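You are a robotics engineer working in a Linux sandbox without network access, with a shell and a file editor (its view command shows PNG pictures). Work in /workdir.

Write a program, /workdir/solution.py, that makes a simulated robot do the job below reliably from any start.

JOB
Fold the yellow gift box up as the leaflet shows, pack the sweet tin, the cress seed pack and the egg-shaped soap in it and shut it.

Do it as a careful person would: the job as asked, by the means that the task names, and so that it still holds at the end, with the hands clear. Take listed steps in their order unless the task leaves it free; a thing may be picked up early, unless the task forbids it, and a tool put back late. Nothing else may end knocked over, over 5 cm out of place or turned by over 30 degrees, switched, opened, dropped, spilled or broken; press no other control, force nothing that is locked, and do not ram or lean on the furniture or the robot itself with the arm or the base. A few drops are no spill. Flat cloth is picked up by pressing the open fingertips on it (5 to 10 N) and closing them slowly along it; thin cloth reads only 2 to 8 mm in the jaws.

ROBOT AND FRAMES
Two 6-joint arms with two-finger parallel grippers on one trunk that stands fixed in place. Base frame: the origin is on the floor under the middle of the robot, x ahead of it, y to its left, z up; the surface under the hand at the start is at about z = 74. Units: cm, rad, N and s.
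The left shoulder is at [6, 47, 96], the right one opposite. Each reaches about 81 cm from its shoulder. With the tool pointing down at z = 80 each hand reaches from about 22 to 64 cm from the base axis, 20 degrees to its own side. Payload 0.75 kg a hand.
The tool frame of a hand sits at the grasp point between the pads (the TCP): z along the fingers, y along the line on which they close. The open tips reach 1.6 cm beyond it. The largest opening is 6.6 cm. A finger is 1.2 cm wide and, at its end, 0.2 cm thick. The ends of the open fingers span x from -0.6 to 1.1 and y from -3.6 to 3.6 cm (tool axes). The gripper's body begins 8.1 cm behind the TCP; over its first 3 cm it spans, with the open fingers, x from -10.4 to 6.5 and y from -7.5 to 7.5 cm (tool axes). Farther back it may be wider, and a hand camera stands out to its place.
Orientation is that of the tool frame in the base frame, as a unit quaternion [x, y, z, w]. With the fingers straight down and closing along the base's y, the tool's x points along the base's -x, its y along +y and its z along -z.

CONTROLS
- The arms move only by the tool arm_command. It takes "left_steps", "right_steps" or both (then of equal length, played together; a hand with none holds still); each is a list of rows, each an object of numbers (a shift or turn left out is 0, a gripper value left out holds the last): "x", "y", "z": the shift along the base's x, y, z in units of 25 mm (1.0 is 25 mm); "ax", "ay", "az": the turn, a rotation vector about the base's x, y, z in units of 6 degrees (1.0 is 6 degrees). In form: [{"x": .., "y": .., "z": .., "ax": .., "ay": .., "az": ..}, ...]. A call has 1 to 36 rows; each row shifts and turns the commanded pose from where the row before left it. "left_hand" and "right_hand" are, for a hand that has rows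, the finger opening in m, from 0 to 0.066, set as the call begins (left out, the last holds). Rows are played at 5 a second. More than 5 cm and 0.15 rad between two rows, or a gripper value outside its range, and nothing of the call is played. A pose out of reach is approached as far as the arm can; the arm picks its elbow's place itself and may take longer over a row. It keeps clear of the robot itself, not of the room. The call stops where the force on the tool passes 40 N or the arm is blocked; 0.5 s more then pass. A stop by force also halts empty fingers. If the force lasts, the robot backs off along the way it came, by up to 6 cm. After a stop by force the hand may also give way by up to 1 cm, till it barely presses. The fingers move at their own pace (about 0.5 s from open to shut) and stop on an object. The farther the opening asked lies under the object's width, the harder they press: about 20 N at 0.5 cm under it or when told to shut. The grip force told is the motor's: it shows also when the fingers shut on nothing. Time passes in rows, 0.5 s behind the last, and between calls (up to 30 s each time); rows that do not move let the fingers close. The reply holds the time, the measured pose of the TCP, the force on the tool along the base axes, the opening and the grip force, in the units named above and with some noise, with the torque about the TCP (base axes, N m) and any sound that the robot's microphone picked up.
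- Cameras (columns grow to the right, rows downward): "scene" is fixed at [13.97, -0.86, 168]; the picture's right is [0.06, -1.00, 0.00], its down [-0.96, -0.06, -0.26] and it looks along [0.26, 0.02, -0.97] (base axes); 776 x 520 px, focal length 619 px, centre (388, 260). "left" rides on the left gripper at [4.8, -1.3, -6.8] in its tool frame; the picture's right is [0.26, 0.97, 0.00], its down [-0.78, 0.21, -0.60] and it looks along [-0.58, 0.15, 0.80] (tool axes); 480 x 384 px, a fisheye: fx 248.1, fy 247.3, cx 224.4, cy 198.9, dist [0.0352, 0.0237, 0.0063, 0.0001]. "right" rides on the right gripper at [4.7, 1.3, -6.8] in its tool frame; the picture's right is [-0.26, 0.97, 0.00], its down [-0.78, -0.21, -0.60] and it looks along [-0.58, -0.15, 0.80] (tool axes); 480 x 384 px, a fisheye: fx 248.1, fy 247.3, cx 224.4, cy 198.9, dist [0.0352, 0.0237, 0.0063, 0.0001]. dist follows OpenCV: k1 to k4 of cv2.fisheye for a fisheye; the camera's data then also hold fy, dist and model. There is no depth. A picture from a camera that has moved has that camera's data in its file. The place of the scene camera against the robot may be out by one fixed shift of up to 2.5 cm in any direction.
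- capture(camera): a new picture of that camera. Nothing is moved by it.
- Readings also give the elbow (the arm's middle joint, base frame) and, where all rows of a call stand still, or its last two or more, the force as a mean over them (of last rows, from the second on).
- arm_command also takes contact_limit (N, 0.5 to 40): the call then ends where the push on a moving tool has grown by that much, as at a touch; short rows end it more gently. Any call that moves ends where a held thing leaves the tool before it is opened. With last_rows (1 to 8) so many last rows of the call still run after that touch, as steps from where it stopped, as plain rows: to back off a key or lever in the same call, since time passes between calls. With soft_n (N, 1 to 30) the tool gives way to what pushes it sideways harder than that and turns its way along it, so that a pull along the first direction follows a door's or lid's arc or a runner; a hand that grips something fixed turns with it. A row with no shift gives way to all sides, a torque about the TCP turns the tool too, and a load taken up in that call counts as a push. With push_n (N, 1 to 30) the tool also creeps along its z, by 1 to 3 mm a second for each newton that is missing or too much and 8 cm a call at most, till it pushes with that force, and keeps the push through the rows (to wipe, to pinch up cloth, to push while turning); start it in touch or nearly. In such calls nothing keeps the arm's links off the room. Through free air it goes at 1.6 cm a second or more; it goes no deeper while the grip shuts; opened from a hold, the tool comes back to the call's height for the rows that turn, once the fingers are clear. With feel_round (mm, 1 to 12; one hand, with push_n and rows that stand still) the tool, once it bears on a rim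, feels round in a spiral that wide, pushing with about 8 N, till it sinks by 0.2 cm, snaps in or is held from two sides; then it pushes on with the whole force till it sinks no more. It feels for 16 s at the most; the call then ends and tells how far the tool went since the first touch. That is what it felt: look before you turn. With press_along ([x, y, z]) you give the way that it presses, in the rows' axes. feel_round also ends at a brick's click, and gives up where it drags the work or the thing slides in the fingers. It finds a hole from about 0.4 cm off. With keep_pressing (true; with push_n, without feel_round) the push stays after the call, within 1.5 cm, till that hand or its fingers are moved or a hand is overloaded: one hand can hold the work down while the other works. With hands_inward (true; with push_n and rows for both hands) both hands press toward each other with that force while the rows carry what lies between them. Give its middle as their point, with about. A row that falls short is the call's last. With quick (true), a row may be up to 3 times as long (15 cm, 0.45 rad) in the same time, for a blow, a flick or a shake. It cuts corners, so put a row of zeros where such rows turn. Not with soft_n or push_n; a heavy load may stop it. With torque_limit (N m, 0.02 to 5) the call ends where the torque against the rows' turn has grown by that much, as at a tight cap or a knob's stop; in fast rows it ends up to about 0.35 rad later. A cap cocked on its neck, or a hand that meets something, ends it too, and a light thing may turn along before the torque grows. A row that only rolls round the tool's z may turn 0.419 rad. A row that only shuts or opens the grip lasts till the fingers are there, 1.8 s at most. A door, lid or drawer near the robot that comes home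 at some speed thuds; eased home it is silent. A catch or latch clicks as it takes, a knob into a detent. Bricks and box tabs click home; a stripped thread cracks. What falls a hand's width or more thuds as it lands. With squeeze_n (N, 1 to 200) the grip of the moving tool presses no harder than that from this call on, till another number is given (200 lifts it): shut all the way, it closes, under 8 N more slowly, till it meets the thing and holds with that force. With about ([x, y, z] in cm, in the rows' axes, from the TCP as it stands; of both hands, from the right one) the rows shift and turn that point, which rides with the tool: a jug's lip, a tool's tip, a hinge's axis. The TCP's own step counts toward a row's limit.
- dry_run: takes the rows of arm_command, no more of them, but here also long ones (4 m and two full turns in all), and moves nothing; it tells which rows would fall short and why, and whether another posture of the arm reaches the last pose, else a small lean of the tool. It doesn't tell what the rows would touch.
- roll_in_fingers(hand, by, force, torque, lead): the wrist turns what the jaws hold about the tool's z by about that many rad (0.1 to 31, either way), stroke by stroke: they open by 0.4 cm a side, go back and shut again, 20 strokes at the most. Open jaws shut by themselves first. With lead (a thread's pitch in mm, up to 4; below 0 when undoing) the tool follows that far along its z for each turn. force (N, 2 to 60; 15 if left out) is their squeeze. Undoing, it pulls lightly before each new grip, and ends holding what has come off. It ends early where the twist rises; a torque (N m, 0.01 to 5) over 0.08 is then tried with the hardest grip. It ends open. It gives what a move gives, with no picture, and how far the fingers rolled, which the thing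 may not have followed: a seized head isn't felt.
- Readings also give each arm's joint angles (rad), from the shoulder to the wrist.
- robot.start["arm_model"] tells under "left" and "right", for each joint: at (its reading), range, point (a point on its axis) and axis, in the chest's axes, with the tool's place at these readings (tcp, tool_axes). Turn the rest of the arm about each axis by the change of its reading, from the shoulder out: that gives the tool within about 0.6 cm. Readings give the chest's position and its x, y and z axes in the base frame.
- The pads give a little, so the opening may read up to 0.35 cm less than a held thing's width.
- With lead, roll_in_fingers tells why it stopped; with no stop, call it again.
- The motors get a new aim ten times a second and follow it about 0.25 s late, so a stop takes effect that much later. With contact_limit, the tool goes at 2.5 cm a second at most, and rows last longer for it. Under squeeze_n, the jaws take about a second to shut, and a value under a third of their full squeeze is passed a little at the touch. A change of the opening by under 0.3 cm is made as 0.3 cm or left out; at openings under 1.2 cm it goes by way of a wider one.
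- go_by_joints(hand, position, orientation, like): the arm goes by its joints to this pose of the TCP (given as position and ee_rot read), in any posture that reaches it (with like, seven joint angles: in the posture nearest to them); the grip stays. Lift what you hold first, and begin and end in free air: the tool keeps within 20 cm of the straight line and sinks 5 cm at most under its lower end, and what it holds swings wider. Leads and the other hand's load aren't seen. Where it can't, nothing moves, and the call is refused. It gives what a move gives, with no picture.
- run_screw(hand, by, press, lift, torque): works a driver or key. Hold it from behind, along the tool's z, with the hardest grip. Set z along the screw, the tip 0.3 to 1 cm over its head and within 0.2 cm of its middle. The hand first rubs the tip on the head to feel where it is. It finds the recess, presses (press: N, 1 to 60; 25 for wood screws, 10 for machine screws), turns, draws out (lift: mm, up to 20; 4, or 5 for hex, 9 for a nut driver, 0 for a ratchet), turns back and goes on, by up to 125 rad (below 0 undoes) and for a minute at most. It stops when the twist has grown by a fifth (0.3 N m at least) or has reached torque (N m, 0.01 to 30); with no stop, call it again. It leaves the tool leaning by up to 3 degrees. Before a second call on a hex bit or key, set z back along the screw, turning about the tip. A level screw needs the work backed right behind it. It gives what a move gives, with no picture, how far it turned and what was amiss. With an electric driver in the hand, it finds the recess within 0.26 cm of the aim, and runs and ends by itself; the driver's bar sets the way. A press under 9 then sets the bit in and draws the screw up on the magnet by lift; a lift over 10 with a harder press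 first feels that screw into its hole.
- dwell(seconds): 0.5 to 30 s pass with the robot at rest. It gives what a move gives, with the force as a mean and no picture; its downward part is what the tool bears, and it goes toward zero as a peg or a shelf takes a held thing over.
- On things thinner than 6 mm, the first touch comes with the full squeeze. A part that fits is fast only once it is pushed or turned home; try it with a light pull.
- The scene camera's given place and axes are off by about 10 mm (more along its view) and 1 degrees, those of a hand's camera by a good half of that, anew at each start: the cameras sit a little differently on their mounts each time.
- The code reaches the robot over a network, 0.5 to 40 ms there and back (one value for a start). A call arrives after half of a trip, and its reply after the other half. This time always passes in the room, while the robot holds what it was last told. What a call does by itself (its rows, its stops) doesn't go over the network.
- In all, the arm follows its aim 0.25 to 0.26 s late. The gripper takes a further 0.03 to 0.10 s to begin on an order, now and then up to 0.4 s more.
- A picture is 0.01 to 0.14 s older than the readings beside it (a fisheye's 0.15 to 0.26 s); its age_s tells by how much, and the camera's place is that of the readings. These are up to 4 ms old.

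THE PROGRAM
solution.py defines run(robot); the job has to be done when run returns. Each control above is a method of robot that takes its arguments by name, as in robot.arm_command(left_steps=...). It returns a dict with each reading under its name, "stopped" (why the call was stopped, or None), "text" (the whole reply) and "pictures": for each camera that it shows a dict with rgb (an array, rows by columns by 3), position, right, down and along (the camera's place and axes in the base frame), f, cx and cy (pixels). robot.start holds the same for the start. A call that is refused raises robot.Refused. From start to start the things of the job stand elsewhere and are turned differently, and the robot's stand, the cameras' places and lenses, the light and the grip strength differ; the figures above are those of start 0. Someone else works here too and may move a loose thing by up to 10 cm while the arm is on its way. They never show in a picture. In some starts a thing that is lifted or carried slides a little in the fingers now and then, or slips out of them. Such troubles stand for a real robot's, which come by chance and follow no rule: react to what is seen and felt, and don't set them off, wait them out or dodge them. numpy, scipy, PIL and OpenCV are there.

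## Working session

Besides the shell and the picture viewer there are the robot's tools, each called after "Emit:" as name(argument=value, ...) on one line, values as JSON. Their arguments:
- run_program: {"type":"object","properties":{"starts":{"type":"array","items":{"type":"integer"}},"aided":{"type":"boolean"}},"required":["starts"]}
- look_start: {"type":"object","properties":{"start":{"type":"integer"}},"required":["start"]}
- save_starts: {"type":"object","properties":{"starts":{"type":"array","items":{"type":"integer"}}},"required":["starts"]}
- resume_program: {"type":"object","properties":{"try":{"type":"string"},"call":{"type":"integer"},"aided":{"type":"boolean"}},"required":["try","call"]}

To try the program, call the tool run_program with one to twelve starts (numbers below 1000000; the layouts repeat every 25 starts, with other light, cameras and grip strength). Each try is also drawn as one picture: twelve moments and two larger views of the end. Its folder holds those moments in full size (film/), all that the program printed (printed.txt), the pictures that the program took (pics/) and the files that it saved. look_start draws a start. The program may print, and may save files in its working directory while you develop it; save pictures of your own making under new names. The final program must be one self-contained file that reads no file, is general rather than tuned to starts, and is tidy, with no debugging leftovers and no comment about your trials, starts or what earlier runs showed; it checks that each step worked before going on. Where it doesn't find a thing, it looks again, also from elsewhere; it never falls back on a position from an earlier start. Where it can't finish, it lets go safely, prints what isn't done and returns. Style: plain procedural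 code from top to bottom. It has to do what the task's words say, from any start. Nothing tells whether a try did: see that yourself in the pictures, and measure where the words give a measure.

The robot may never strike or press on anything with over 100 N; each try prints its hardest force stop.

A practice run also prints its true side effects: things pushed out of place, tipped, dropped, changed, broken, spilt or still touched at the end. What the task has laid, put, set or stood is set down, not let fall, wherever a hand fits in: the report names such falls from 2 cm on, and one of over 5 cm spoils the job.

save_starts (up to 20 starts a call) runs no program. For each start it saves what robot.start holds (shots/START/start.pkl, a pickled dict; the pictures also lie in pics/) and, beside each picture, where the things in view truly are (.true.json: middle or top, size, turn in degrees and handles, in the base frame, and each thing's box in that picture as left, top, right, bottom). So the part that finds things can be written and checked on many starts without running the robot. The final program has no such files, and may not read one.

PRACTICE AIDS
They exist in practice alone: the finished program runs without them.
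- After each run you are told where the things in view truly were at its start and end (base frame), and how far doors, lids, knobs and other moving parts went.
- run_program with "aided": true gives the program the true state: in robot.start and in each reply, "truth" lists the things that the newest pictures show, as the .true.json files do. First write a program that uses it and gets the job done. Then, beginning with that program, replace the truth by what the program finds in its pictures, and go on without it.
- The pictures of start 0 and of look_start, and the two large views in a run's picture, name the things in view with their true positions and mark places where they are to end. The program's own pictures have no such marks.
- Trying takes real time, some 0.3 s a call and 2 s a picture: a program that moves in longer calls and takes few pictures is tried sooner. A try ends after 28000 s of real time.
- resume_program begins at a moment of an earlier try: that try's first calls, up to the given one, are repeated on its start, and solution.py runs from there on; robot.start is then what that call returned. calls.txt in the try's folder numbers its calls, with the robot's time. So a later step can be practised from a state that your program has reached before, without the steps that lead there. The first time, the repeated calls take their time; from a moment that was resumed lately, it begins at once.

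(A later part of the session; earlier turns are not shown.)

```bash
cd /workdir; cat > mos.py <<'E'
import sys,glob
from PIL import Image, ImageDraw
# mos.py out cols scale crop(x0,y0,x1,y1 or -) files...
out,cols,sc,crop=sys.argv[1],int(sys.argv[2]),float(sys.argv[3]),sys.argv[4]
ims=[]
for f in sys.argv[5:]:
    a=Image.open(f).convert('RGB')
    if crop!='-' and (a.width>500 or crop.startswith('h')): a=a.crop(tuple(map(int,crop.lstrip('h').split(','))))
    a=a.resize((int(a.width*sc),int(a.height*sc)),Image.LANCZOS); ImageDraw.Draw(a).text((3,3),f.split('/')[-1],fill=(255,0,0)); ims.append(a)
w=max(a.width for a in ims);h=max(a.height for a in ims)
M=Image.new('RGB',(w*cols,h*((len(ims)+cols-1)//cols)))
for i,a in enumerate(ims): M.paste(a,(w*(i%cols),h*(i//cols)))
M.save(out)
E
ls runs/005_start17/pics/*.png | xargs -n1 basename | tr '\n' ' '; python3 mos.py pics/a.png 4 1 - $(ls runs/005_start17/pics/*_right.png | sed -n '2p;3p;6p;7p;8p;9p;10p;11p;18,23p')
```

```text
000_left.png 000_right.png 000_scene.png 002_scene.png 005_left.png 009_left.png 012_left.png 016_left.png 019_left.png 023_left.png 026_left.png 030_left.png 033_left.png 037_left.png 040_left.png 044_left.png 045_scene.png 048_left.png 049_scene.png 053_left.png 054_scene.png 058_left.png 059_scene.png 063_left.png 064_scene.png 069_right.png 072_right.png 076_right.png 080_right.png 083_right.png 087_right.png 090_right.png 094_right.png 097_right.png 101_right.png 104_right.png 108_right.png 109_scene.png 112_right.png 113_scene.png 117_right.png 118_scene.png 122_right.png 123_scene.png 127_right.png 128_scene.png 132_right.png 133_scene.png 136_right.png 137_scene.png 140_right.png 141_scene.png 144_right.png 145_scene.png 148_right.png 149_scene.png 152_right.png 153_scene.png 
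```

View /workdir/pics/a.png

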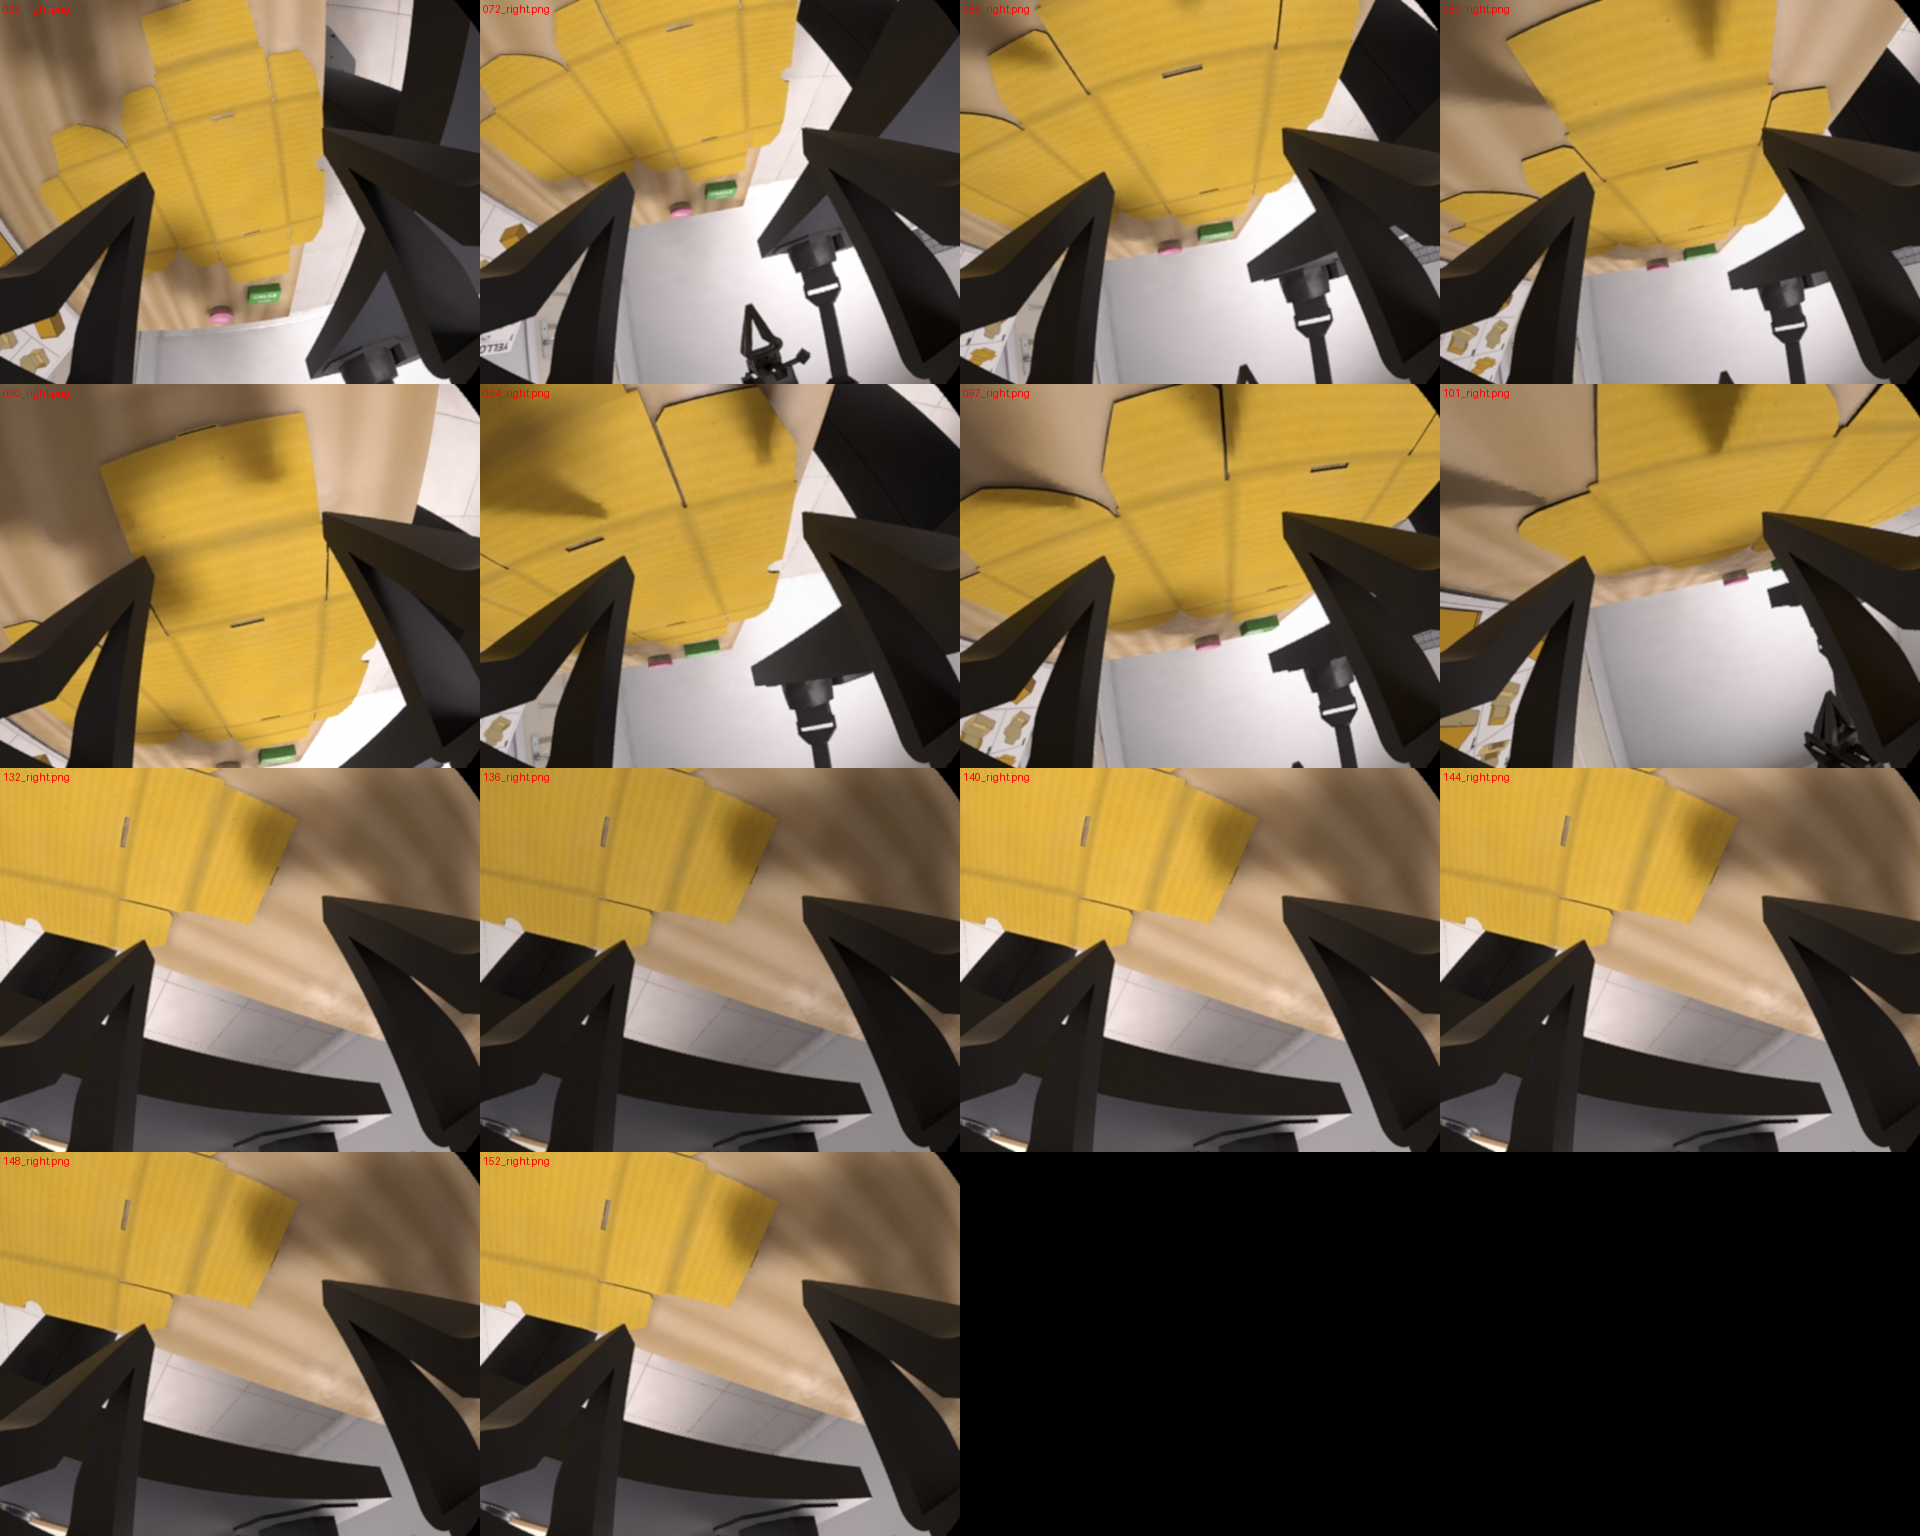

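```bash
cd /workdir; python3 mos.py pics/a.png 3 1.3 150,100,650,460 $(ls runs/005_start17/pics/*_scene.png | sed -n '2p;3p;6p;8p;13p;14p'); python3 -c "
import pickle
L,am=pickle.load(open('runs/005_start17/log.pkl','rb'))
last=None
for e in L:
    if 'cam' in e:
        b=e['truth'].get('yellow gift box')
        if b and b['centre']!=last: print(e['cam'],e['r']['time'],b); last=b['centre']
"
```

```text
scene 2.6 {'name': 'yellow gift box', 'centre': [36.4, -0.5, 74.1], 'size': [17.1, 10.2, 0.2], 'yaw': -85.0, 'tilt': 0, 'foot_top_z': [74.0, 74.2]}
left 35.6 {'name': 'yellow gift box', 'centre': [34.4, -2.1, 74.1], 'size': [17.1, 10.2, 0.2], 'yaw': -81.0, 'tilt': 0, 'foot_top_z': [74.0, 74.2]}
```

View /workdir/pics/a.png

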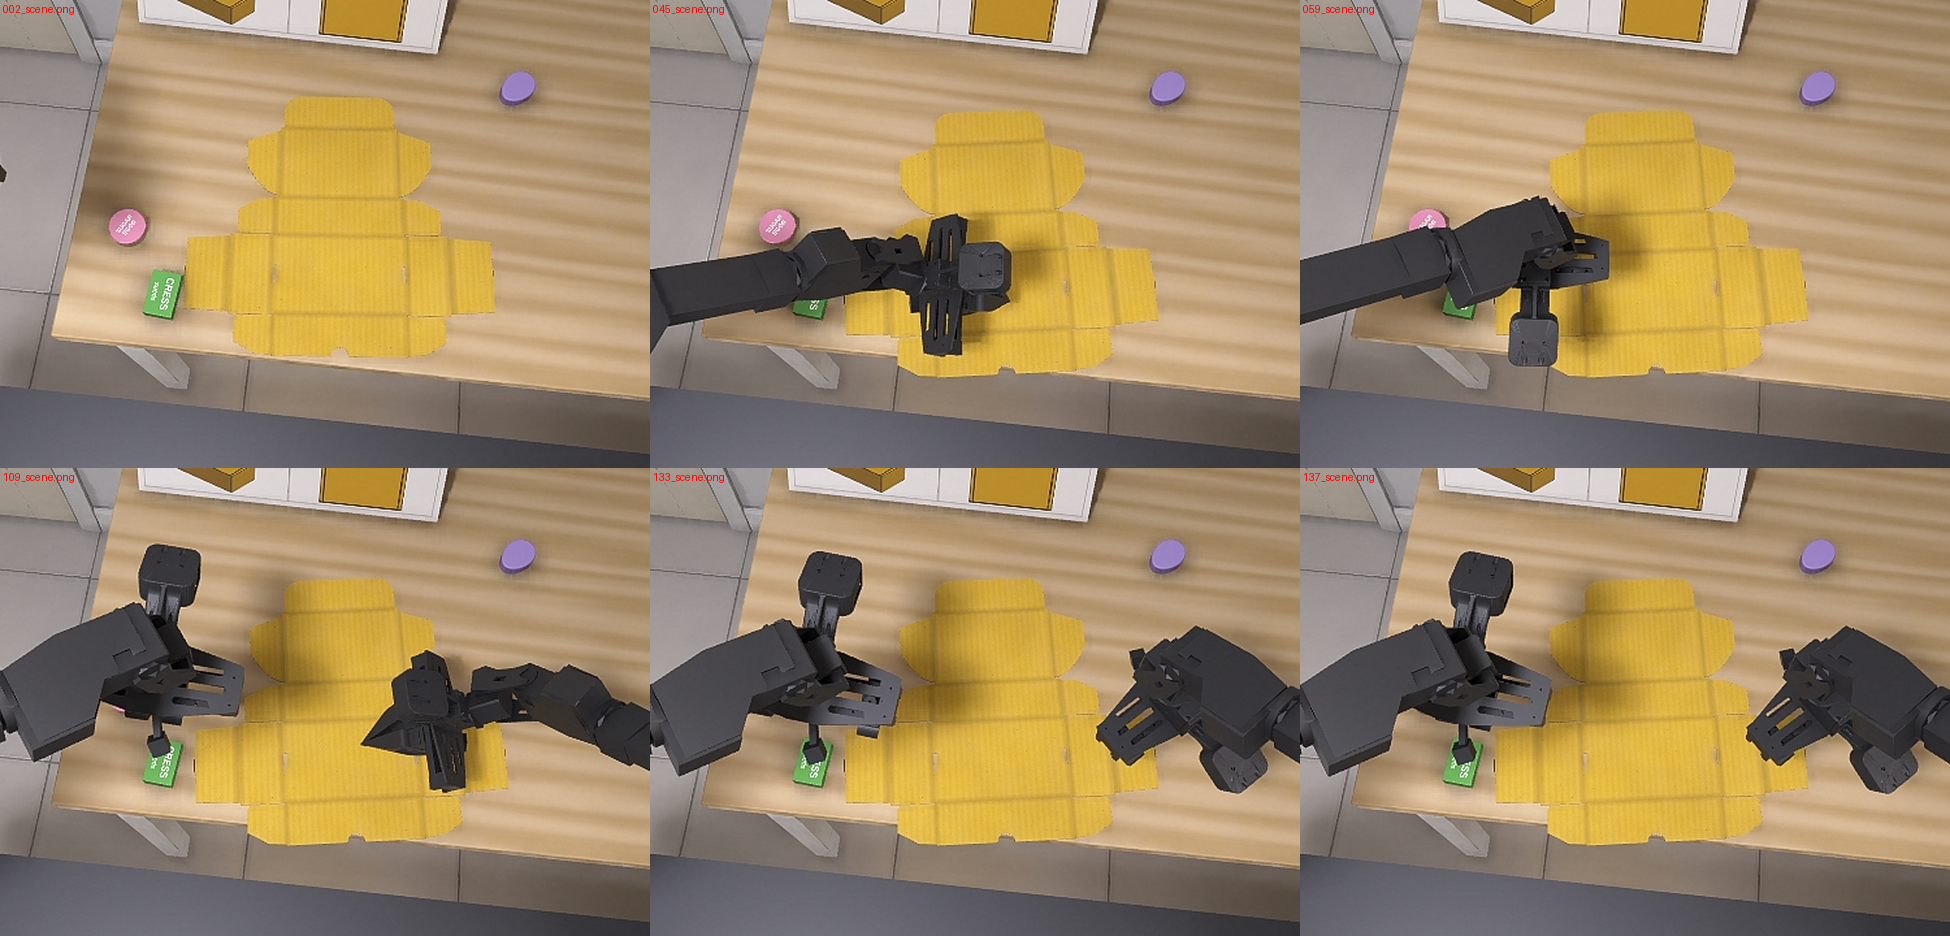

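```bash
cd /workdir; cat > geo.py <<'E'
import numpy as np, cv2
from scipy.spatial.transform import Rotation as Rot
def camR(p): return np.stack([p['right'],p['down'],p['along']],1)
def proj_c(p,X):
    if 'dist' in p:
        r=np.hypot(X[...,0],X[...,1])+1e-12; th=np.arctan2(r,X[...,2]); k=p['dist']; t2=th*th
        d=th*(1+t2*(k[0]+t2*(k[1]+t2*(k[2]+t2*k[3]))))/r
        return np.stack([p['cx']+p['f']*d*X[...,0],p['cy']+p['fy']*d*X[...,1]],-1)
    return np.stack([p['cx']+p['f']*X[...,0]/X[...,2],p['cy']+p['f']*X[...,1]/X[...,2]],-1)
def proj(p,X,pose=None):
    c,R=pose if pose is not None else (p['position'],camR(p))
    return proj_c(p,(X-c)@R)
def rect(p,O,B,ur,vr,s,pose=None,z=0.2):
    u,v=np.meshgrid(np.arange(ur[0],ur[1],1/s),np.arange(vr[1],vr[0],-1/s))
    X=O+np.stack([u,v,u*0+z],-1)@B.T
    q=proj(p,X,pose).astype(np.float32)
    return cv2.remap(p['rgb'],q[...,0],q[...,1],cv2.INTER_CUBIC)
E
python3 -c "
import pickle,geo,numpy as np,cv2
from geo import *
L,am=pickle.load(open('runs/005_start17/log.pkl','rb'))
e=[e for e in L if 'cam' in e][0]
b=e['truth']['yellow gift box'];O=np.array(b['centre'])-[0,0,.1];B=Rot.from_rotvec([0,0,np.radians(b['yaw'])]).as_matrix()
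s=30
im=rect(e['pic'],O,B,(-23,23),(-14,28),s)
for u in range(-22,23,2): cv2.line(im,((u+23)*s,0),((u+23)*s,12),(0,0,0)); cv2.putText(im,str(u),((u+23)*s-8,26),0,.45,(0,0,0))
for v in range(-12,28,2): cv2.line(im,(0,(28-v)*s),(12,(28-v)*s),(0,0,0)); cv2.putText(im,str(v),(14,(28-v)*s+4),0,.45,(0,0,0))
cv2.imwrite('pics/a.png',im[...,::-1])
print(e['pic']['rgb'].dtype)
"
```

```text
uint8
```

View /workdir/pics/a.png

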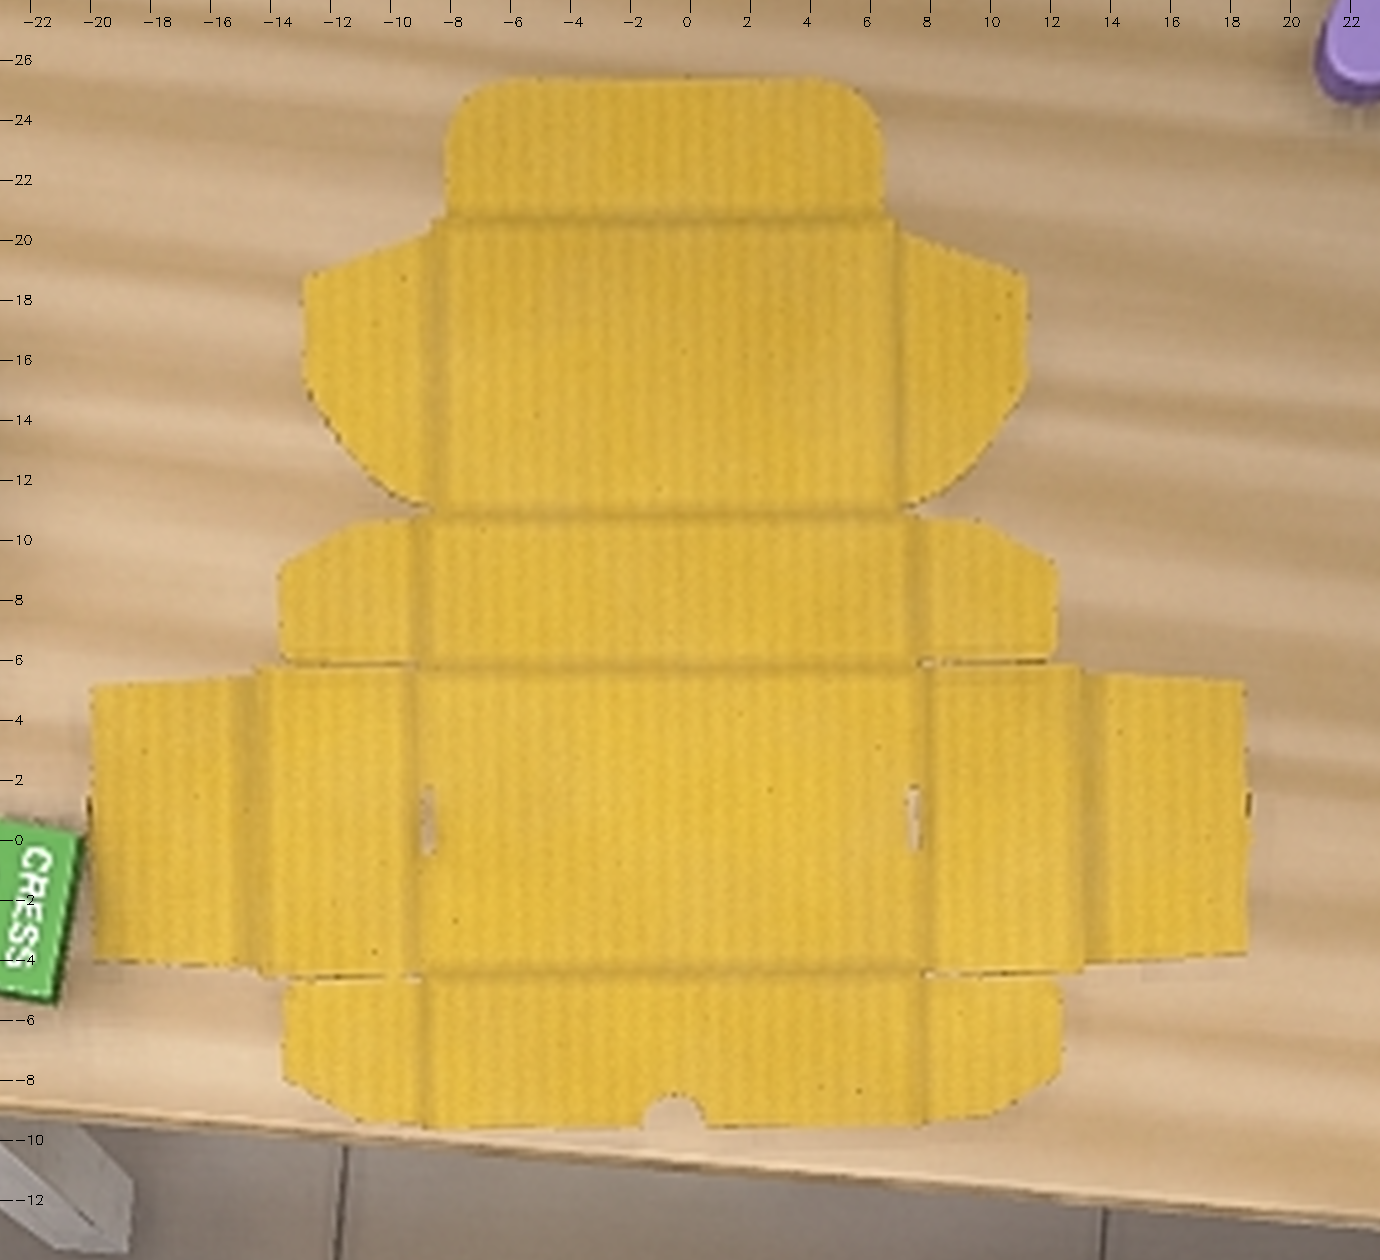

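```bash
cd /workdir; cat >> geo.py <<'E'
from scipy.optimize import least_squares
from scipy.ndimage import map_coordinates
HALF=[(0,-9.15),(.55,-9.3),(.93,-9.7),(1.06,-10.21),(8.34,-10.21),(8.4,-10.05),(10.7,-9.97),(12.95,-8.65),(12.97,-5.7),(12.6,-5.3),(12.7,-5.13),(13.77,-5.13),(13.8,-4.85),(19.27,-4.57),(19.27,4.57),(13.8,4.85),(13.77,5.13),(12.7,5.13),(12.6,5.3),(12.97,5.7),(12.95,8.65),(10.7,9.97),(8.4,10.05),(7.8,10.4),(9.2,11.05),(10.7,12.5),(12.0,14.5),(12.1,15.3),(12.1,18.35),(7.8,19.9),(7.8,20.26),(7.33,20.26),(7.33,22.8),(7.1,23.75),(6.65,24.35),(6.0,24.8),(5.1,24.97),(0,24.97)]
def outline(half=HALF,ds=0.4):
    P=np.array(list(half)+[(-u,v) for u,v in half[-2:0:-1]]); pts=[];tan=[];seg=[]
    for i,(a,b) in enumerate(zip(P,np.roll(P,-1,0))):
        l=np.linalg.norm(b-a)
        if l<0.62: continue
        n=max(1,int(l/ds))
        for t in (np.arange(n)+.5)/n: pts.append(a+(b-a)*t); tan.append((b-a)/l); seg.append(i)
    pts=np.array(pts);tan=np.array(tan)
    return np.c_[pts,np.full(len(pts),.18)],np.c_[tan[:,1],-tan[:,0],np.zeros(len(pts))],np.array(seg)
def yellow(rgb):
    a=rgb.astype(np.float32); m=(a[...,0]+a[...,1])/2
    return (m-a[...,2])/(cv2.dilate(m,np.ones((3,3)))+20), m
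def find_edges(p,Y,M,X,N,pose,rad):
    q=proj(p,X,pose); T=np.cross([0,0,1.],N); t=proj(p,X+T*.05,pose)-q; t/=np.linalg.norm(t,axis=1)[:,None]+1e-9
    n=np.c_[t[:,1],-t[:,0]]; n*=np.sign(np.sum(n*(proj(p,X+N*.05,pose)-q),1))[:,None]
    s=np.arange(-rad-3,rad+3.01,.5); Q=q[:,None]+n[:,None]*s[None,:,None]
    y=map_coordinates(Y,[Q[...,1],Q[...,0]],order=1,cval=np.nan); m=map_coordinates(M,[Q[...,1],Q[...,0]],order=1,cval=0)
    g=y[:,4:-8]-y[:,8:-4]
    ok=(y[:,:-12]>.5)&(y[:,12:]<.48)&(m[:,12:]>75)&(m[:,:-12]>60)
    g=np.where(ok,g,0); g=np.nan_to_num(g)
    k=np.argmax(g,1); i=np.arange(len(k)); good=(g[i,k]>.05)&(k>0)&(k<g.shape[1]-1)
    k=np.clip(k,1,g.shape[1]-2); a,b,c=g[i,k-1],g[i,k],g[i,k+1]
    off=s[6:-6][k]+.25*(a-c)/(a-2*b+c-1e-9)
    good&=((X-pose[0])@pose[1])[:,2]>0.5
    return q+n*off[:,None],n,good
def fitcam(p,O,B,pose=None,rads=(30,20,12,6,4,3),half=HALF):
    P,N,seg=outline(half); X=O+P@B.T; N=N@B.T; Y,M=yellow(p['rgb'])
    c0,R0=p['position'],camR(p); x=np.zeros(6)
    if pose is not None: c0,R0=pose
    mk=lambda x:(c0+x[:3],Rot.from_rotvec(x[3:]).as_matrix()@R0)
    for rad in rads:
        e,n,good=find_edges(p,Y,M,X,N,mk(x),rad)
        f=lambda x:np.r_[np.sum((proj(p,X[good],mk(x))-e[good])*n[good],1)/(rad/5),x[:3]/1.5,x[3:]/.08]
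        r=least_squares(f,x,loss='cauchy'); x=r.x
    res=r.fun[:-6]*rad/5
    return mk(x),x,good,res,np.linalg.inv(r.jac.T@r.jac)
E
cat > t3.py <<'E'
import pickle,sys
from geo import *
np.set_printoptions(precision=2,suppress=True,linewidth=200)
L,am=pickle.load(open(sys.argv[1]+'/log.pkl','rb'))
out=[];ims=[]
for e in L:
    if 'cam' not in e: continue
    b=e['truth'].get('yellow gift box')
    if b: O=np.array(b['centre'])-[0,0,.1];B=Rot.from_rotvec([0,0,np.radians(b['yaw'])]).as_matrix()
    h=e['cam']
    if h=='scene' or e['r']['time']>125: continue
    p=e['pic']; pose,x,good,res,C=fitcam(p,O,B)
    t=np.array(e['r'][h+'_position']);R=Rot.from_quat(e['r'][h+'_ee_rot']).as_matrix(); t=t+1.6*R[:,2]
    tt=pose[0]+pose[1]@camR(p).T@(t-p['position'])
    print(h[0],good.sum(),'%.2f'%np.median(abs(res)),'tip err',tt-t,'tool',R.T@(tt-t),'rot',np.degrees(x[3:]),'tool',np.degrees(R.T@x[3:]),np.array(e['r'][h+'_joint angles'])[[0,1,3,4,5,6]])
    out.append((e,pose,O,B,good,res,C))
    im=p['rgb'].copy(); P,N,_=outline()
    for q,g in zip(proj(p,O+P@B.T,pose),good): cv2.circle(im,tuple(np.round(q).astype(int).tolist()),1,(0,0,255) if g else (255,0,0),-1)
    ims.append(im)
pickle.dump((out,am),open('fit.pkl','wb'))
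cv2.imwrite('pics/a.png',np.vstack([np.hstack(ims[i:i+4]) for i in (0,8,16)])[...,::-1])
E
python3 t3.py runs/005_start17
```

```text
l 255 0.25 tip err [ 0.8  -1.37 -1.59] tool [-1.45  0.71  1.56] rot [ 3.5  -5.26 -2.51] tool [-5.6   3.03  2.37] [ 0.9   0.47  1.39  0.02  1.31 -0.58]
l 240 0.13 tip err [-0.22 -1.86 -1.63] tool [-0.81 -0.3   2.32] rot [ 3.76 -3.77 -3.89] tool [-1.71  3.6   5.25] [ 0.75  0.27  1.83  0.54  0.76 -1.09]
l 195 0.21 tip err [-1.16 -1.53 -1.79] tool [-1.24 -0.26  2.3 ] rot [ 3.69 -3.92 -3.68] tool [1.98 3.56 5.09] [ 0.74  0.27  1.82  0.52  0.77 -2.09]
l 223 0.20 tip err [ 0.45 -1.38 -1.8 ] tool [-0.47 -0.1   2.26] rot [ 3.78 -3.7  -3.82] tool [-3.82  0.42  5.27] [ 0.74  0.26  1.84  0.55  0.72 -0.06]
l 166 0.21 tip err [-0.64 -2.14 -1.53] tool [-1.04 -0.78  2.38] rot [ 3.22 -3.12 -5.12] tool [-0.46  3.09  6.05] [ 0.77  0.48  1.87  0.75  0.53 -1.31]
l 203 0.21 tip err [-0.97 -2.11 -1.54] tool [-0.99 -1.07  2.37] rot [ 3.08 -2.36 -5.66] tool [0.48 3.09 6.11] [ 0.67  0.48  2.05  0.99  0.47 -1.68]
l 206 0.19 tip err [ 0.51 -1.49 -1.65] tool [-1.53  0.43  1.65] rot [ 2.93 -4.12 -4.71] tool [-4.35  2.7   4.64] [ 0.84  0.57  1.7   0.03  0.89 -0.66]
l 118 0.19 tip err [-0.89 -2.21 -1.44] tool [-1.16 -1.01  2.32] rot [ 2.47 -2.9  -5.58] tool [-0.01  2.41  6.31] [ 0.89  0.49  2.01  0.95  0.37 -1.45]
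l 132 0.21 tip err [-0.81 -1.93 -1.59] tool [-0.81 -0.91  2.33] rot [ 3.85 -2.83 -4.56] tool [-0.47  3.76  5.41] [ 0.65  0.68  1.6   0.71  0.64 -1.38]
l 51 0.61 tip err [5.63 0.69 0.89] tool [-0.56  5.64 -0.94] rot [ 11.2    9.39 -19.49] tool [19.46 12.45  7.71] [ 0.48  0.94  1.22  0.99  0.81 -1.65]
l 101 0.16 tip err [-0.81 -2.17 -1.43] tool [-1.13 -0.93  2.29] rot [ 2.52 -3.46 -4.84] tool [-0.85  2.38  5.95] [ 0.96  0.68  1.67  0.67  0.45 -1.09]
l 122 0.19 tip err [-1.71 -2.43 -1.25] tool [-0.46 -2.    2.48] rot [ 2.65 -2.87 -5.08] tool [1.67 2.34 5.73] [ 0.9   0.6   1.81  1.68  0.4  -2.04]
l 73 0.46 tip err [-2.16 -1.95 -1.11] tool [-2.51  0.4   1.8 ] rot [ 4.7  -4.45 -1.6 ] tool [3.25 4.48 3.7 ] [ 0.95  0.61  1.53  0.43  0.6  -2.15]
l 67 0.12 tip err [ 0.24 -1.27 -1.8 ] tool [-0.08 -0.25  2.2 ] rot [ 2.31 -3.91 -3.97] tool [-1.93 -1.47  5.53] [0.96 0.61 1.57 0.43 0.54 0.62]
l 57 0.15 tip err [-0.6  -0.82 -1.62] tool [-0.68  0.78  1.61] rot [ 2.89 -4.75 -3.71] tool [2.17 5.32 3.42] [ 0.92  0.5   1.64  0.01  1.05 -2.06]
l 43 0.25 tip err [2.05 2.33 0.13] tool [-2.38  1.99 -0.11] rot [-18.97  -1.07  -0.77] tool [18.91  1.85  0.85] [ 0.93  0.48  1.68 -0.    0.99  1.08]
r 272 0.26 tip err [ 0.7   0.06 -0.3 ] tool [ 0.04 -0.71  0.27] rot [-0.03  2.43  1.87] tool [-2.41 -0.25 -1.89] [ 0.84  0.42  1.47  0.02  1.28 -0.88]
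r 234 0.19 tip err [0.87 0.36 0.04] tool [-0.21 -0.91  0.03] rot [0.95 1.1  2.22] tool [-1.91 -1.03 -1.53] [ 0.65  0.3   1.78  0.6   0.94 -1.42]
r 249 0.18 tip err [ 0.91 -0.07 -0.28] tool [-0.61 -0.73  0.11] rot [1.56 0.78 1.88] tool [-2.12  0.4  -1.4 ] [ 0.65  0.29  1.8   0.62  0.91 -0.39]
r 200 0.25 tip err [0.45 0.71 0.31] tool [ 0.11 -0.89  0.  ] rot [-0.16  1.06  2.14] tool [-1.07 -1.65 -1.37] [ 0.65  0.28  1.79  0.57  0.94 -2.43]
r 170 0.23 tip err [0.82 0.48 0.06] tool [-0.32 -0.89  0.09] rot [0.82 0.92 1.87] tool [-1.61 -0.93 -1.26] [ 0.68  0.49  1.83  0.76  0.71 -1.62]
r 240 0.33 tip err [0.87 0.58 0.1 ] tool [-0.43 -0.96  0.11] rot [1.1  0.9  1.76] tool [-1.52 -1.19 -1.19] [ 0.55  0.5   1.96  0.85  0.68 -1.86]
r 207 0.21 tip err [ 0.73  0.05 -0.37] tool [ 0.06 -0.74  0.34] rot [0.07 2.25 1.53] tool [-2.21 -0.37 -1.54] [ 0.78  0.55  1.74  0.03  0.89 -0.97]
r 126 0.22 tip err [0.94 0.52 0.02] tool [-0.33 -1.02  0.11] rot [0.84 1.16 1.84] tool [-1.78 -0.96 -1.15] [ 0.78  0.48  2.05  0.96  0.55 -1.78]
r 147 0.26 tip err [0.82 0.49 0.19] tool [-0.4  -0.88 -0.02] rot [0.63 1.03 1.76] tool [-1.67 -0.74 -1.1 ] [ 0.61  0.72  1.52  0.69  0.81 -1.59]
r 126 0.35 tip err [1.06 0.66 0.4 ] tool [-0.63 -1.15  0.02] rot [1.3  0.33 2.18] tool [-1.62 -1.27 -1.51] [ 0.49  1.07  0.95  0.88  1.06 -1.68]
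r 94 0.21 tip err [1.06 0.33 0.12] tool [-0.2  -1.1  -0.07] rot [0.28 1.22 2.25] tool [-2.12 -0.41 -1.4 ] [ 0.9   0.61  1.78  0.81  0.57 -1.5 ]
r 147 0.22 tip err [1.11 0.42 0.43] tool [-0.5  -1.15 -0.16] rot [ 1.34 -0.02  1.65] tool [-1.11 -1.24 -1.31] [ 0.74  0.59  1.8   1.32  0.73 -2.03]
r 79 0.43 tip err [ 2.5  -0.55  0.64] tool [-2.27 -0.88 -1.03] rot [-0.86  3.44  5.11] tool [-0.64  5.61 -2.62] [0.84 0.55 1.66 0.67 0.69 0.04]
r 83 0.25 tip err [-0.44  0.04  0.51] tool [-0.5  -0.24 -0.39] rot [-0.63 -0.67  0.01] tool [-0.62  0.62 -0.25] [ 0.85  0.57  1.61  0.59  0.75 -2.66]
r 64 0.17 tip err [ 0.71 -0.68 -0.37] tool [-0.59 -0.8   0.36] rot [0.54 1.55 1.46] tool [-0.79  1.45 -1.45] [0.8  0.44 1.73 0.01 0.97 0.62]
r 84 0.20 tip err [-0.18  0.   -0.31] tool [-0.17 -0.04  0.31] rot [-0.15  1.19  1.7 ] tool [-0.03 -1.14 -1.74] [ 0.8   0.47  1.68 -0.01  1.04 -2.48]
```

```bash
cd /workdir; cat > kin.py <<'E'
import numpy as np
from scipy.spatial.transform import Rotation as Rot
SG={'left':-1,'right':1}
def rx(a): c,s=np.cos(a),np.sin(a); return np.array([[1,0,0],[0,c,-s],[0,s,c]])
def ry(a): c,s=np.cos(a),np.sin(a); return np.array([[c,0,s],[0,1,0],[-s,0,c]])
def rz(a): c,s=np.cos(a),np.sin(a); return np.array([[c,-s,0],[s,c,0],[0,0,1]])
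RT=np.array([[0,0,1.],[0,1,0],[-1,0,0]])
def chain(h,q):
    s=SG[h]; S=np.array([6,-47.*s,96]); R1=rz(s*q[0]); R2=R1@ry(q[1]); E=S+R2@[5.955,0,30]; R3=R2@ry(q[2]-np.pi/2); Wp=E+R3[:,0]*30
    R4=R3@rx(s*q[3]); R5=R4@ry(q[4]); R=R5@rx(s*q[5])@RT
    return Wp+R[:,2]*19.974,R,np.array([S,S,E,Wp,Wp,Wp]),np.array([s*R1[:,2],R1[:,1],R1[:,1],s*R3[:,0],R4[:,1],s*R5[:,0]])
def fk(h,q): return chain(h,q)[:2]
def ik(h,p,R):
    s=SG[h]; d=p-R[:,2]*19.974-[6,-47.*s,96]; q1=s*np.arctan2(d[1],d[0]); r=np.hypot(d[0],d[1]); L=np.linalg.norm(d); a=np.hypot(30,5.955); o=np.arctan2(5.955,30)
    q2=np.arctan2(r,d[2])-np.arccos(np.clip((a*a+L*L-900)/(2*a*L),-1,1))-o
    q3=np.pi-np.arccos(np.clip((a*a+900-L*L)/(60*a),-1,1))+o
    M=(rz(s*q1)@ry(q2+q3-np.pi/2)).T@R@RT.T
    return np.array([q1,q2,q3,s*np.arctan2(M[1,0],-M[2,0]),np.arccos(np.clip(M[0,0],-1,1)),s*np.arctan2(M[0,1],M[0,2])])
def grav(h,q):
    p,R,P,A=chain(h,q); S,E,Wp=P[0],P[2],P[3]
    ms=[(0.79,S+(E-S)*.69,2),(0.32,E+(Wp-E)*.35,3),(0.41,E+(Wp-E)*.84,4),(0.115,Wp+R[:,2]*4.7,5),(0.42,Wp+R[:,2]*9.4-R[:,0]*3.4,6),(0.17,Wp+R[:,2]*15.4,6)]
    t=np.zeros(6)
    for m,c,n in ms:
        for j in range(n): t[j]+=A[j]@np.cross((c-P[j])/100,[0,0,-9.81*m])
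    return t
E
cat > t4.py <<'E'
import pickle,sys
from geo import *; from kin import *
np.set_printoptions(precision=2,suppress=True,linewidth=200)
out,am=pickle.load(open('fit.pkl','rb'))
for h in SG:
    D=[]
    for e,pose,O,B,good,res,C in out:
        if e['cam']!=h or good.sum()<90: continue
        t=np.array(e['r'][h+'_position']);R=Rot.from_quat(e['r'][h+'_ee_rot']).as_matrix(); q=ik(h,t,R); p=e['pic']
        if len(D)<2: print('ik diff',(q-np.array(e['r'][h+'_joint angles'])[[0,1,3,4,5,6]])*1000, R.T@(p['position']-t), (R.T@camR(p)).T.ravel())
        D.append((q,R.T@(p['position']-t),R.T@camR(p),pose,np.linalg.cholesky(np.linalg.inv(C+np.diag([.04**2]*3+[.003**2]*3))).T,grav(h,q)))
    for wg in (1e-4,.02):
        def pred(x,d):
            q,c,Rc,pose,Wt,g=d; t,R=fk(h,q+x[:6]+x[12:]*g); return np.r_[t+R@(c+x[6:9])-pose[0],Rot.from_matrix(R@Rot.from_rotvec(x[9:12]).as_matrix()@Rc@pose[1].T).as_rotvec()]
        r=least_squares(lambda x:np.r_[np.concatenate([d[4]@pred(x,d) for d in D]),x[:6]/.05,x[6:9]/.8,x[9:12]/.012,x[12:]/wg],np.zeros(18),loss='soft_l1')
        x=r.x; print(h,'cost',r.cost,'dq',np.degrees(x[:6]),'mount',x[6:9],np.degrees(x[9:12]),'sag',np.degrees(x[12:]))
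        E=np.array([pred(x,d)*[1,1,1,57,57,57] for d in D]); print(np.sqrt((E**2).mean(0)))
        if wg>.01:
            for d,e_ in zip(D,E):
                t,R=fk(h,d[0]+x[:6]+x[12:]*d[5]); t0,R0=fk(h,d[0]); print(e_,'tip',t+1.6*R[:,2]-t0-1.6*R0[:,2],d[5])
E
python3 t4.py
```

```text
ik diff [ 0.2  -1.45 -0.09  1.65 -0.68 -1.18] [ 4.72 -1.18 -6.81] [ 0.26  0.97 -0.   -0.78  0.2  -0.6  -0.58  0.16  0.8 ]
ik diff [-1.23 -1.23  1.82  1.68 -1.45 -1.75] [ 4.74 -1.31 -6.86] [ 0.26  0.97 -0.   -0.77  0.21 -0.6  -0.58  0.16  0.8 ]
left cost 33.940723994553174 dq [ 2.48  0.8  -0.82 -6.04 -0.69  1.47] mount [-1.04  0.16  1.38] [-0.22  0.36 -0.08] sag [-0. -0.  0.  0.  0.  0.]
[0.11 0.08 0.06 0.15 0.17 0.13]
left cost 31.08903558415958 dq [ 2.51  1.1  -1.14 -5.92 -0.71  1.56] mount [-1.01  0.16  1.36] [-0.21  0.33 -0.08] sag [ 0.   -0.04  0.08  0.88  0.56  0.03]
[0.11 0.08 0.05 0.17 0.19 0.1 ]
[ 0.03  0.07 -0.03 -0.23  0.05 -0.09] tip [ 0.48 -0.46 -0.19] [ 0.    7.03  3.38 -0.09  0.1   0.  ]
[0.01 0.   0.02 0.11 0.16 0.08] tip [-0.44 -0.38 -0.79] [ 0.    5.94  3.28 -0.28  0.19  0.  ]
[ 0.12 -0.   -0.01 -0.15  0.01 -0.  ] tip [-0.35 -0.37 -0.78] [ 0.    5.81  3.15 -0.32  0.07 -0.05]
[ 0.12  0.06  0.03  0.04  0.57 -0.14] tip [-0.5  -0.44 -0.77] [ 0.    5.93  3.32 -0.17  0.27  0.06]
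[-0.1   0.05 -0.01 -0.05 -0.    0.17] tip [-0.93 -0.61 -0.74] [ 0.    6.5   2.78 -0.23  0.1   0.  ]
[ 0.13  0.05 -0.01  0.03 -0.02  0.08] tip [-0.99 -0.56 -0.76] [ 0.    5.98  2.28 -0.21 -0.08  0.01]
[ 0.03 -0.02 -0.02 -0.19 -0.05 -0.03] tip [ 0.28 -0.63 -0.25] [ 0.    6.84  2.72 -0.08  0.1   0.  ]
[-0.09  0.08  0.01 -0.09 -0.03  0.07] tip [-1.14 -0.64 -0.62] [ 0.    6.19  2.41 -0.16  0.04  0.  ]
[ 0.08 -0.2  -0.13 -0.05 -0.1  -0.12] tip [-0.95 -0.66 -0.9 ] [ 0.    7.46  2.88 -0.27  0.07  0.  ]
[-0.23 -0.02 -0.01 -0.14 -0.08 -0.1 ] tip [-1.25 -0.71 -0.63] [ 0.    7.4   2.84 -0.18  0.2   0.  ]
[-0.07 -0.07  0.1   0.38  0.14 -0.12] tip [-2.09 -0.83 -0.96] [ 0.    7.06  2.81 -0.21 -0.29  0.  ]
ik diff [ 0.37  0.63  0.51  0.62 -0.2   0.33] [ 4.72  1.31 -6.74] [-0.25  0.97  0.   -0.78 -0.2  -0.6  -0.58 -0.15  0.8 ]
ik diff [-0.25 -1.01  1.95  0.03 -1.68  1.58] [ 4.79  1.41 -6.71] [-0.26  0.97 -0.   -0.77 -0.21 -0.6  -0.58 -0.15  0.8 ]
right cost 51.725887268656116 dq [-0.84 -0.01 -0.13  1.02  1.12 -2.66] mount [-0.37 -1.    0.38] [-1.17 -0.09 -0.03] sag [-0. -0. -0. -0. -0.  0.]
[0.18 0.17 0.08 0.16 0.21 0.2 ]
right cost 48.07178526370027 dq [-0.84  0.37 -0.25  0.8   1.07 -2.73] mount [-0.34 -0.9   0.3 ] [-1.23  0.01 -0.04] sag [ 0.   -0.03 -0.04 -1.19 -0.26  0.08]
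[0.16 0.15 0.07 0.19 0.2  0.17]
[ 0.03  0.03 -0.   -0.08  0.05 -0.21] tip [ 0.11 -0.37  0.07] [ 0.    6.76  3.31 -0.12  0.07  0.01]
[-0.09  0.11  0.05 -0.09  0.01 -0.13] tip [ 0.18 -0.13  0.22] [ 0.    6.    3.17 -0.37  0.04  0.01]
[-0.05 -0.2  -0.09  0.33 -0.14 -0.09] tip [ 0.21 -0.15  0.2 ] [ 0.    6.01  3.25 -0.28  0.14  0.06]
[-0.46 -0.02  0.04  0.03 -0.59 -0.28] tip [ 0.16 -0.14  0.2 ] [ 0.    5.79  3.05 -0.36 -0.06 -0.05]
[ 0.07 -0.01  0.   -0.02  0.08  0.05] tip [ 0.25 -0.13  0.18] [ 0.    6.48  2.71 -0.31 -0.04  0.  ]
[-0.01 -0.07 -0.01 -0.1  -0.05  0.06] tip [ 0.24 -0.08  0.2 ] [ 0.    6.14  2.32 -0.28 -0.15  0.  ]
[ 0.01  0.06  0.05 -0.26  0.11 -0.16] tip [ 0.11 -0.38  0.02] [ 0.    6.68  2.64 -0.1   0.06  0.01]
[-0.08  0.05 -0.01 -0.04 -0.13 -0.02] tip [ 0.26 -0.03  0.15] [ 0.    5.91  2.21 -0.23 -0.12  0.01]
[ 0.09 -0.13 -0.15  0.29 -0.04  0.2 ] tip [ 0.27 -0.21  0.22] [ 0.    7.56  2.84 -0.34 -0.03  0.  ]
[-0.14 -0.39  0.03  0.21 -0.25 -0.04] tip [ 0.33 -0.33  0.45] [ 0.    8.91  3.24 -0.51 -0.08  0.  ]
[-0.19  0.13 -0.16  0.28 -0.13 -0.34] tip [ 0.32 -0.11  0.13] [ 0.    6.9   2.61 -0.25  0.    0.01]
[ 0.02  0.15 -0.03  0.14 -0.06  0.11] tip [ 0.5  -0.03  0.39] [ 0.    6.86  2.63 -0.36 -0.3   0.01]
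```

```bash
cd /workdir; cat > t5.py <<'E'
import pickle,sys
from kin import *
np.set_printoptions(precision=2,suppress=True,linewidth=200)
L,am=pickle.load(open(sys.argv[1]+'/log.pkl','rb'))
for h in SG:
    last=None; X=[];Tq=[]
    for e in L:
        if 'cmd' not in e or e['r']['time']>120: continue
        qc=ik(h,*e['cmd'][h]); r=e['r']; q=ik(h,np.array(r[h+'_position']),Rot.from_quat(r[h+'_ee_rot']).as_matrix())
        p,R,P,A=chain(h,q); tau=np.array([A[j]@(np.cross((p-P[j])/100,r[h+'_wrist_force'])+r[h+'_ft_torque']) for j in range(6)])
        if last is not None and abs(qc-last).max()>.01 and h=='left': print(h[0],np.sign(np.round(qc-last,2)).astype(int),np.round((qc-q)*1000),tau)
        last=qc; X.append(qc-q);Tq.append(tau)
    X=np.array(X);Tq=np.array(Tq); print([np.polyfit(X[:,j],Tq[:,j],1) for j in range(6)])
E
python3 t5.py runs/005_start17
```

```text
l [ 1  1 -1  0 -1 -1] [  9.   6. -11. -21. -19.   3.] [-0.11  0.51  3.33  0.05  2.4   0.15]
l [-1 -1  1  1 -1 -1] [  7. -21.  14.  -7. -38.  10.] [ 0.09  0.2  -2.83  0.47 -1.64  0.01]
l [ 0  0  0  0  0 -1] [  7. -18.  19.  18. -57. -31.] [ 0.2   1.98  2.47 -0.17  0.92  0.16]
l [0 0 0 0 0 1] [  8.  -9.  -2. -17.  -6.  29.] [-0.71  0.83 -2.13 -0.01 -1.59 -0.12]
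l [ 1  1  1  1 -1 -1] [ 13.   6.  -5.  -0. -35.  -3.] [ 0.04 -0.38  1.96 -0.28  1.07  0.01]
l [-1 -1  1  1 -1 -1] [ 10.  -8.   5.  27. -39. -22.] [-0.47  1.25 -1.67  0.23 -0.96  0.02]
l [ 1  1 -1 -1  1  1] [ 15.  10. -14. -31. -12.  35.] [ 0.01  0.04  2.9  -0.05  1.89 -0.05]
l [ 1 -1  1  1 -1 -1] [ 15. -10.  10.  37. -42. -22.] [-0.68  1.05 -1.76  0.18 -0.95  0.03]
l [-1  1 -1 -1  1  1] [  8.   5.  -1.  -6. -38.   6.] [ 1.37  0.14  2.94 -0.33  1.81 -0.08]
l [-1  1 -1  1  1 -1] [  4.  -3.   3.  19. -31. -23.] [ 0.96 -0.14  2.48 -0.51  1.87  0.03]
l [ 1 -1  1 -1 -1  1] [  9. -21.   0. -37. -20.  43.] [-0.41  1.5  -1.58  0.08 -1.11 -0.05]
l [-1 -1  1  1 -1 -1] [ -1. -26.   9.  44. -16. -38.] [-0.62  1.83 -1.67  0.32 -0.82  0.05]
l [ 1  1 -1 -1  1 -1] [ 14. -11.  26.   5. -63. -16.] [ 0.21  0.07  2.97 -0.07  1.74  0.16]
l [0 0 0 0 0 1] [  6. -12.  -8.   7.   4.  -3.] [-0.45  1.75 -0.13 -0.08 -0.55 -0.03]
l [-1 -1  1 -1  1 -1] [ 13. -35.  42.  -8. -60.   8.] [-0.77 -0.14 -3.66 -0.08 -2.42  0.17]
l [0 0 0 0 0 1] [  6. -10.   1.   4.  -4.   7.] [-0.24  0.18 -2.67 -0.15 -1.94 -0.08]
l [-1 -1  1  0  1 -1] [  1. -17.   0.  -0.  -5.   1.] [-0.09  1.48  0.93  0.11 -0.16  0.16]
[array([-18.8 ,   0.11]), array([-33.31,   0.34]), array([-68.25,   0.54]), array([0.87, 0.05]), array([-12.95,  -0.47]), array([-1.79,  0.06])]
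[array([-49.93,   0.54]), array([-15.58,   0.18]), array([-103.97,    0.45]), array([0.35, 0.04]), array([-0.78, -0.15]), array([-1.71,  0.03])]
```

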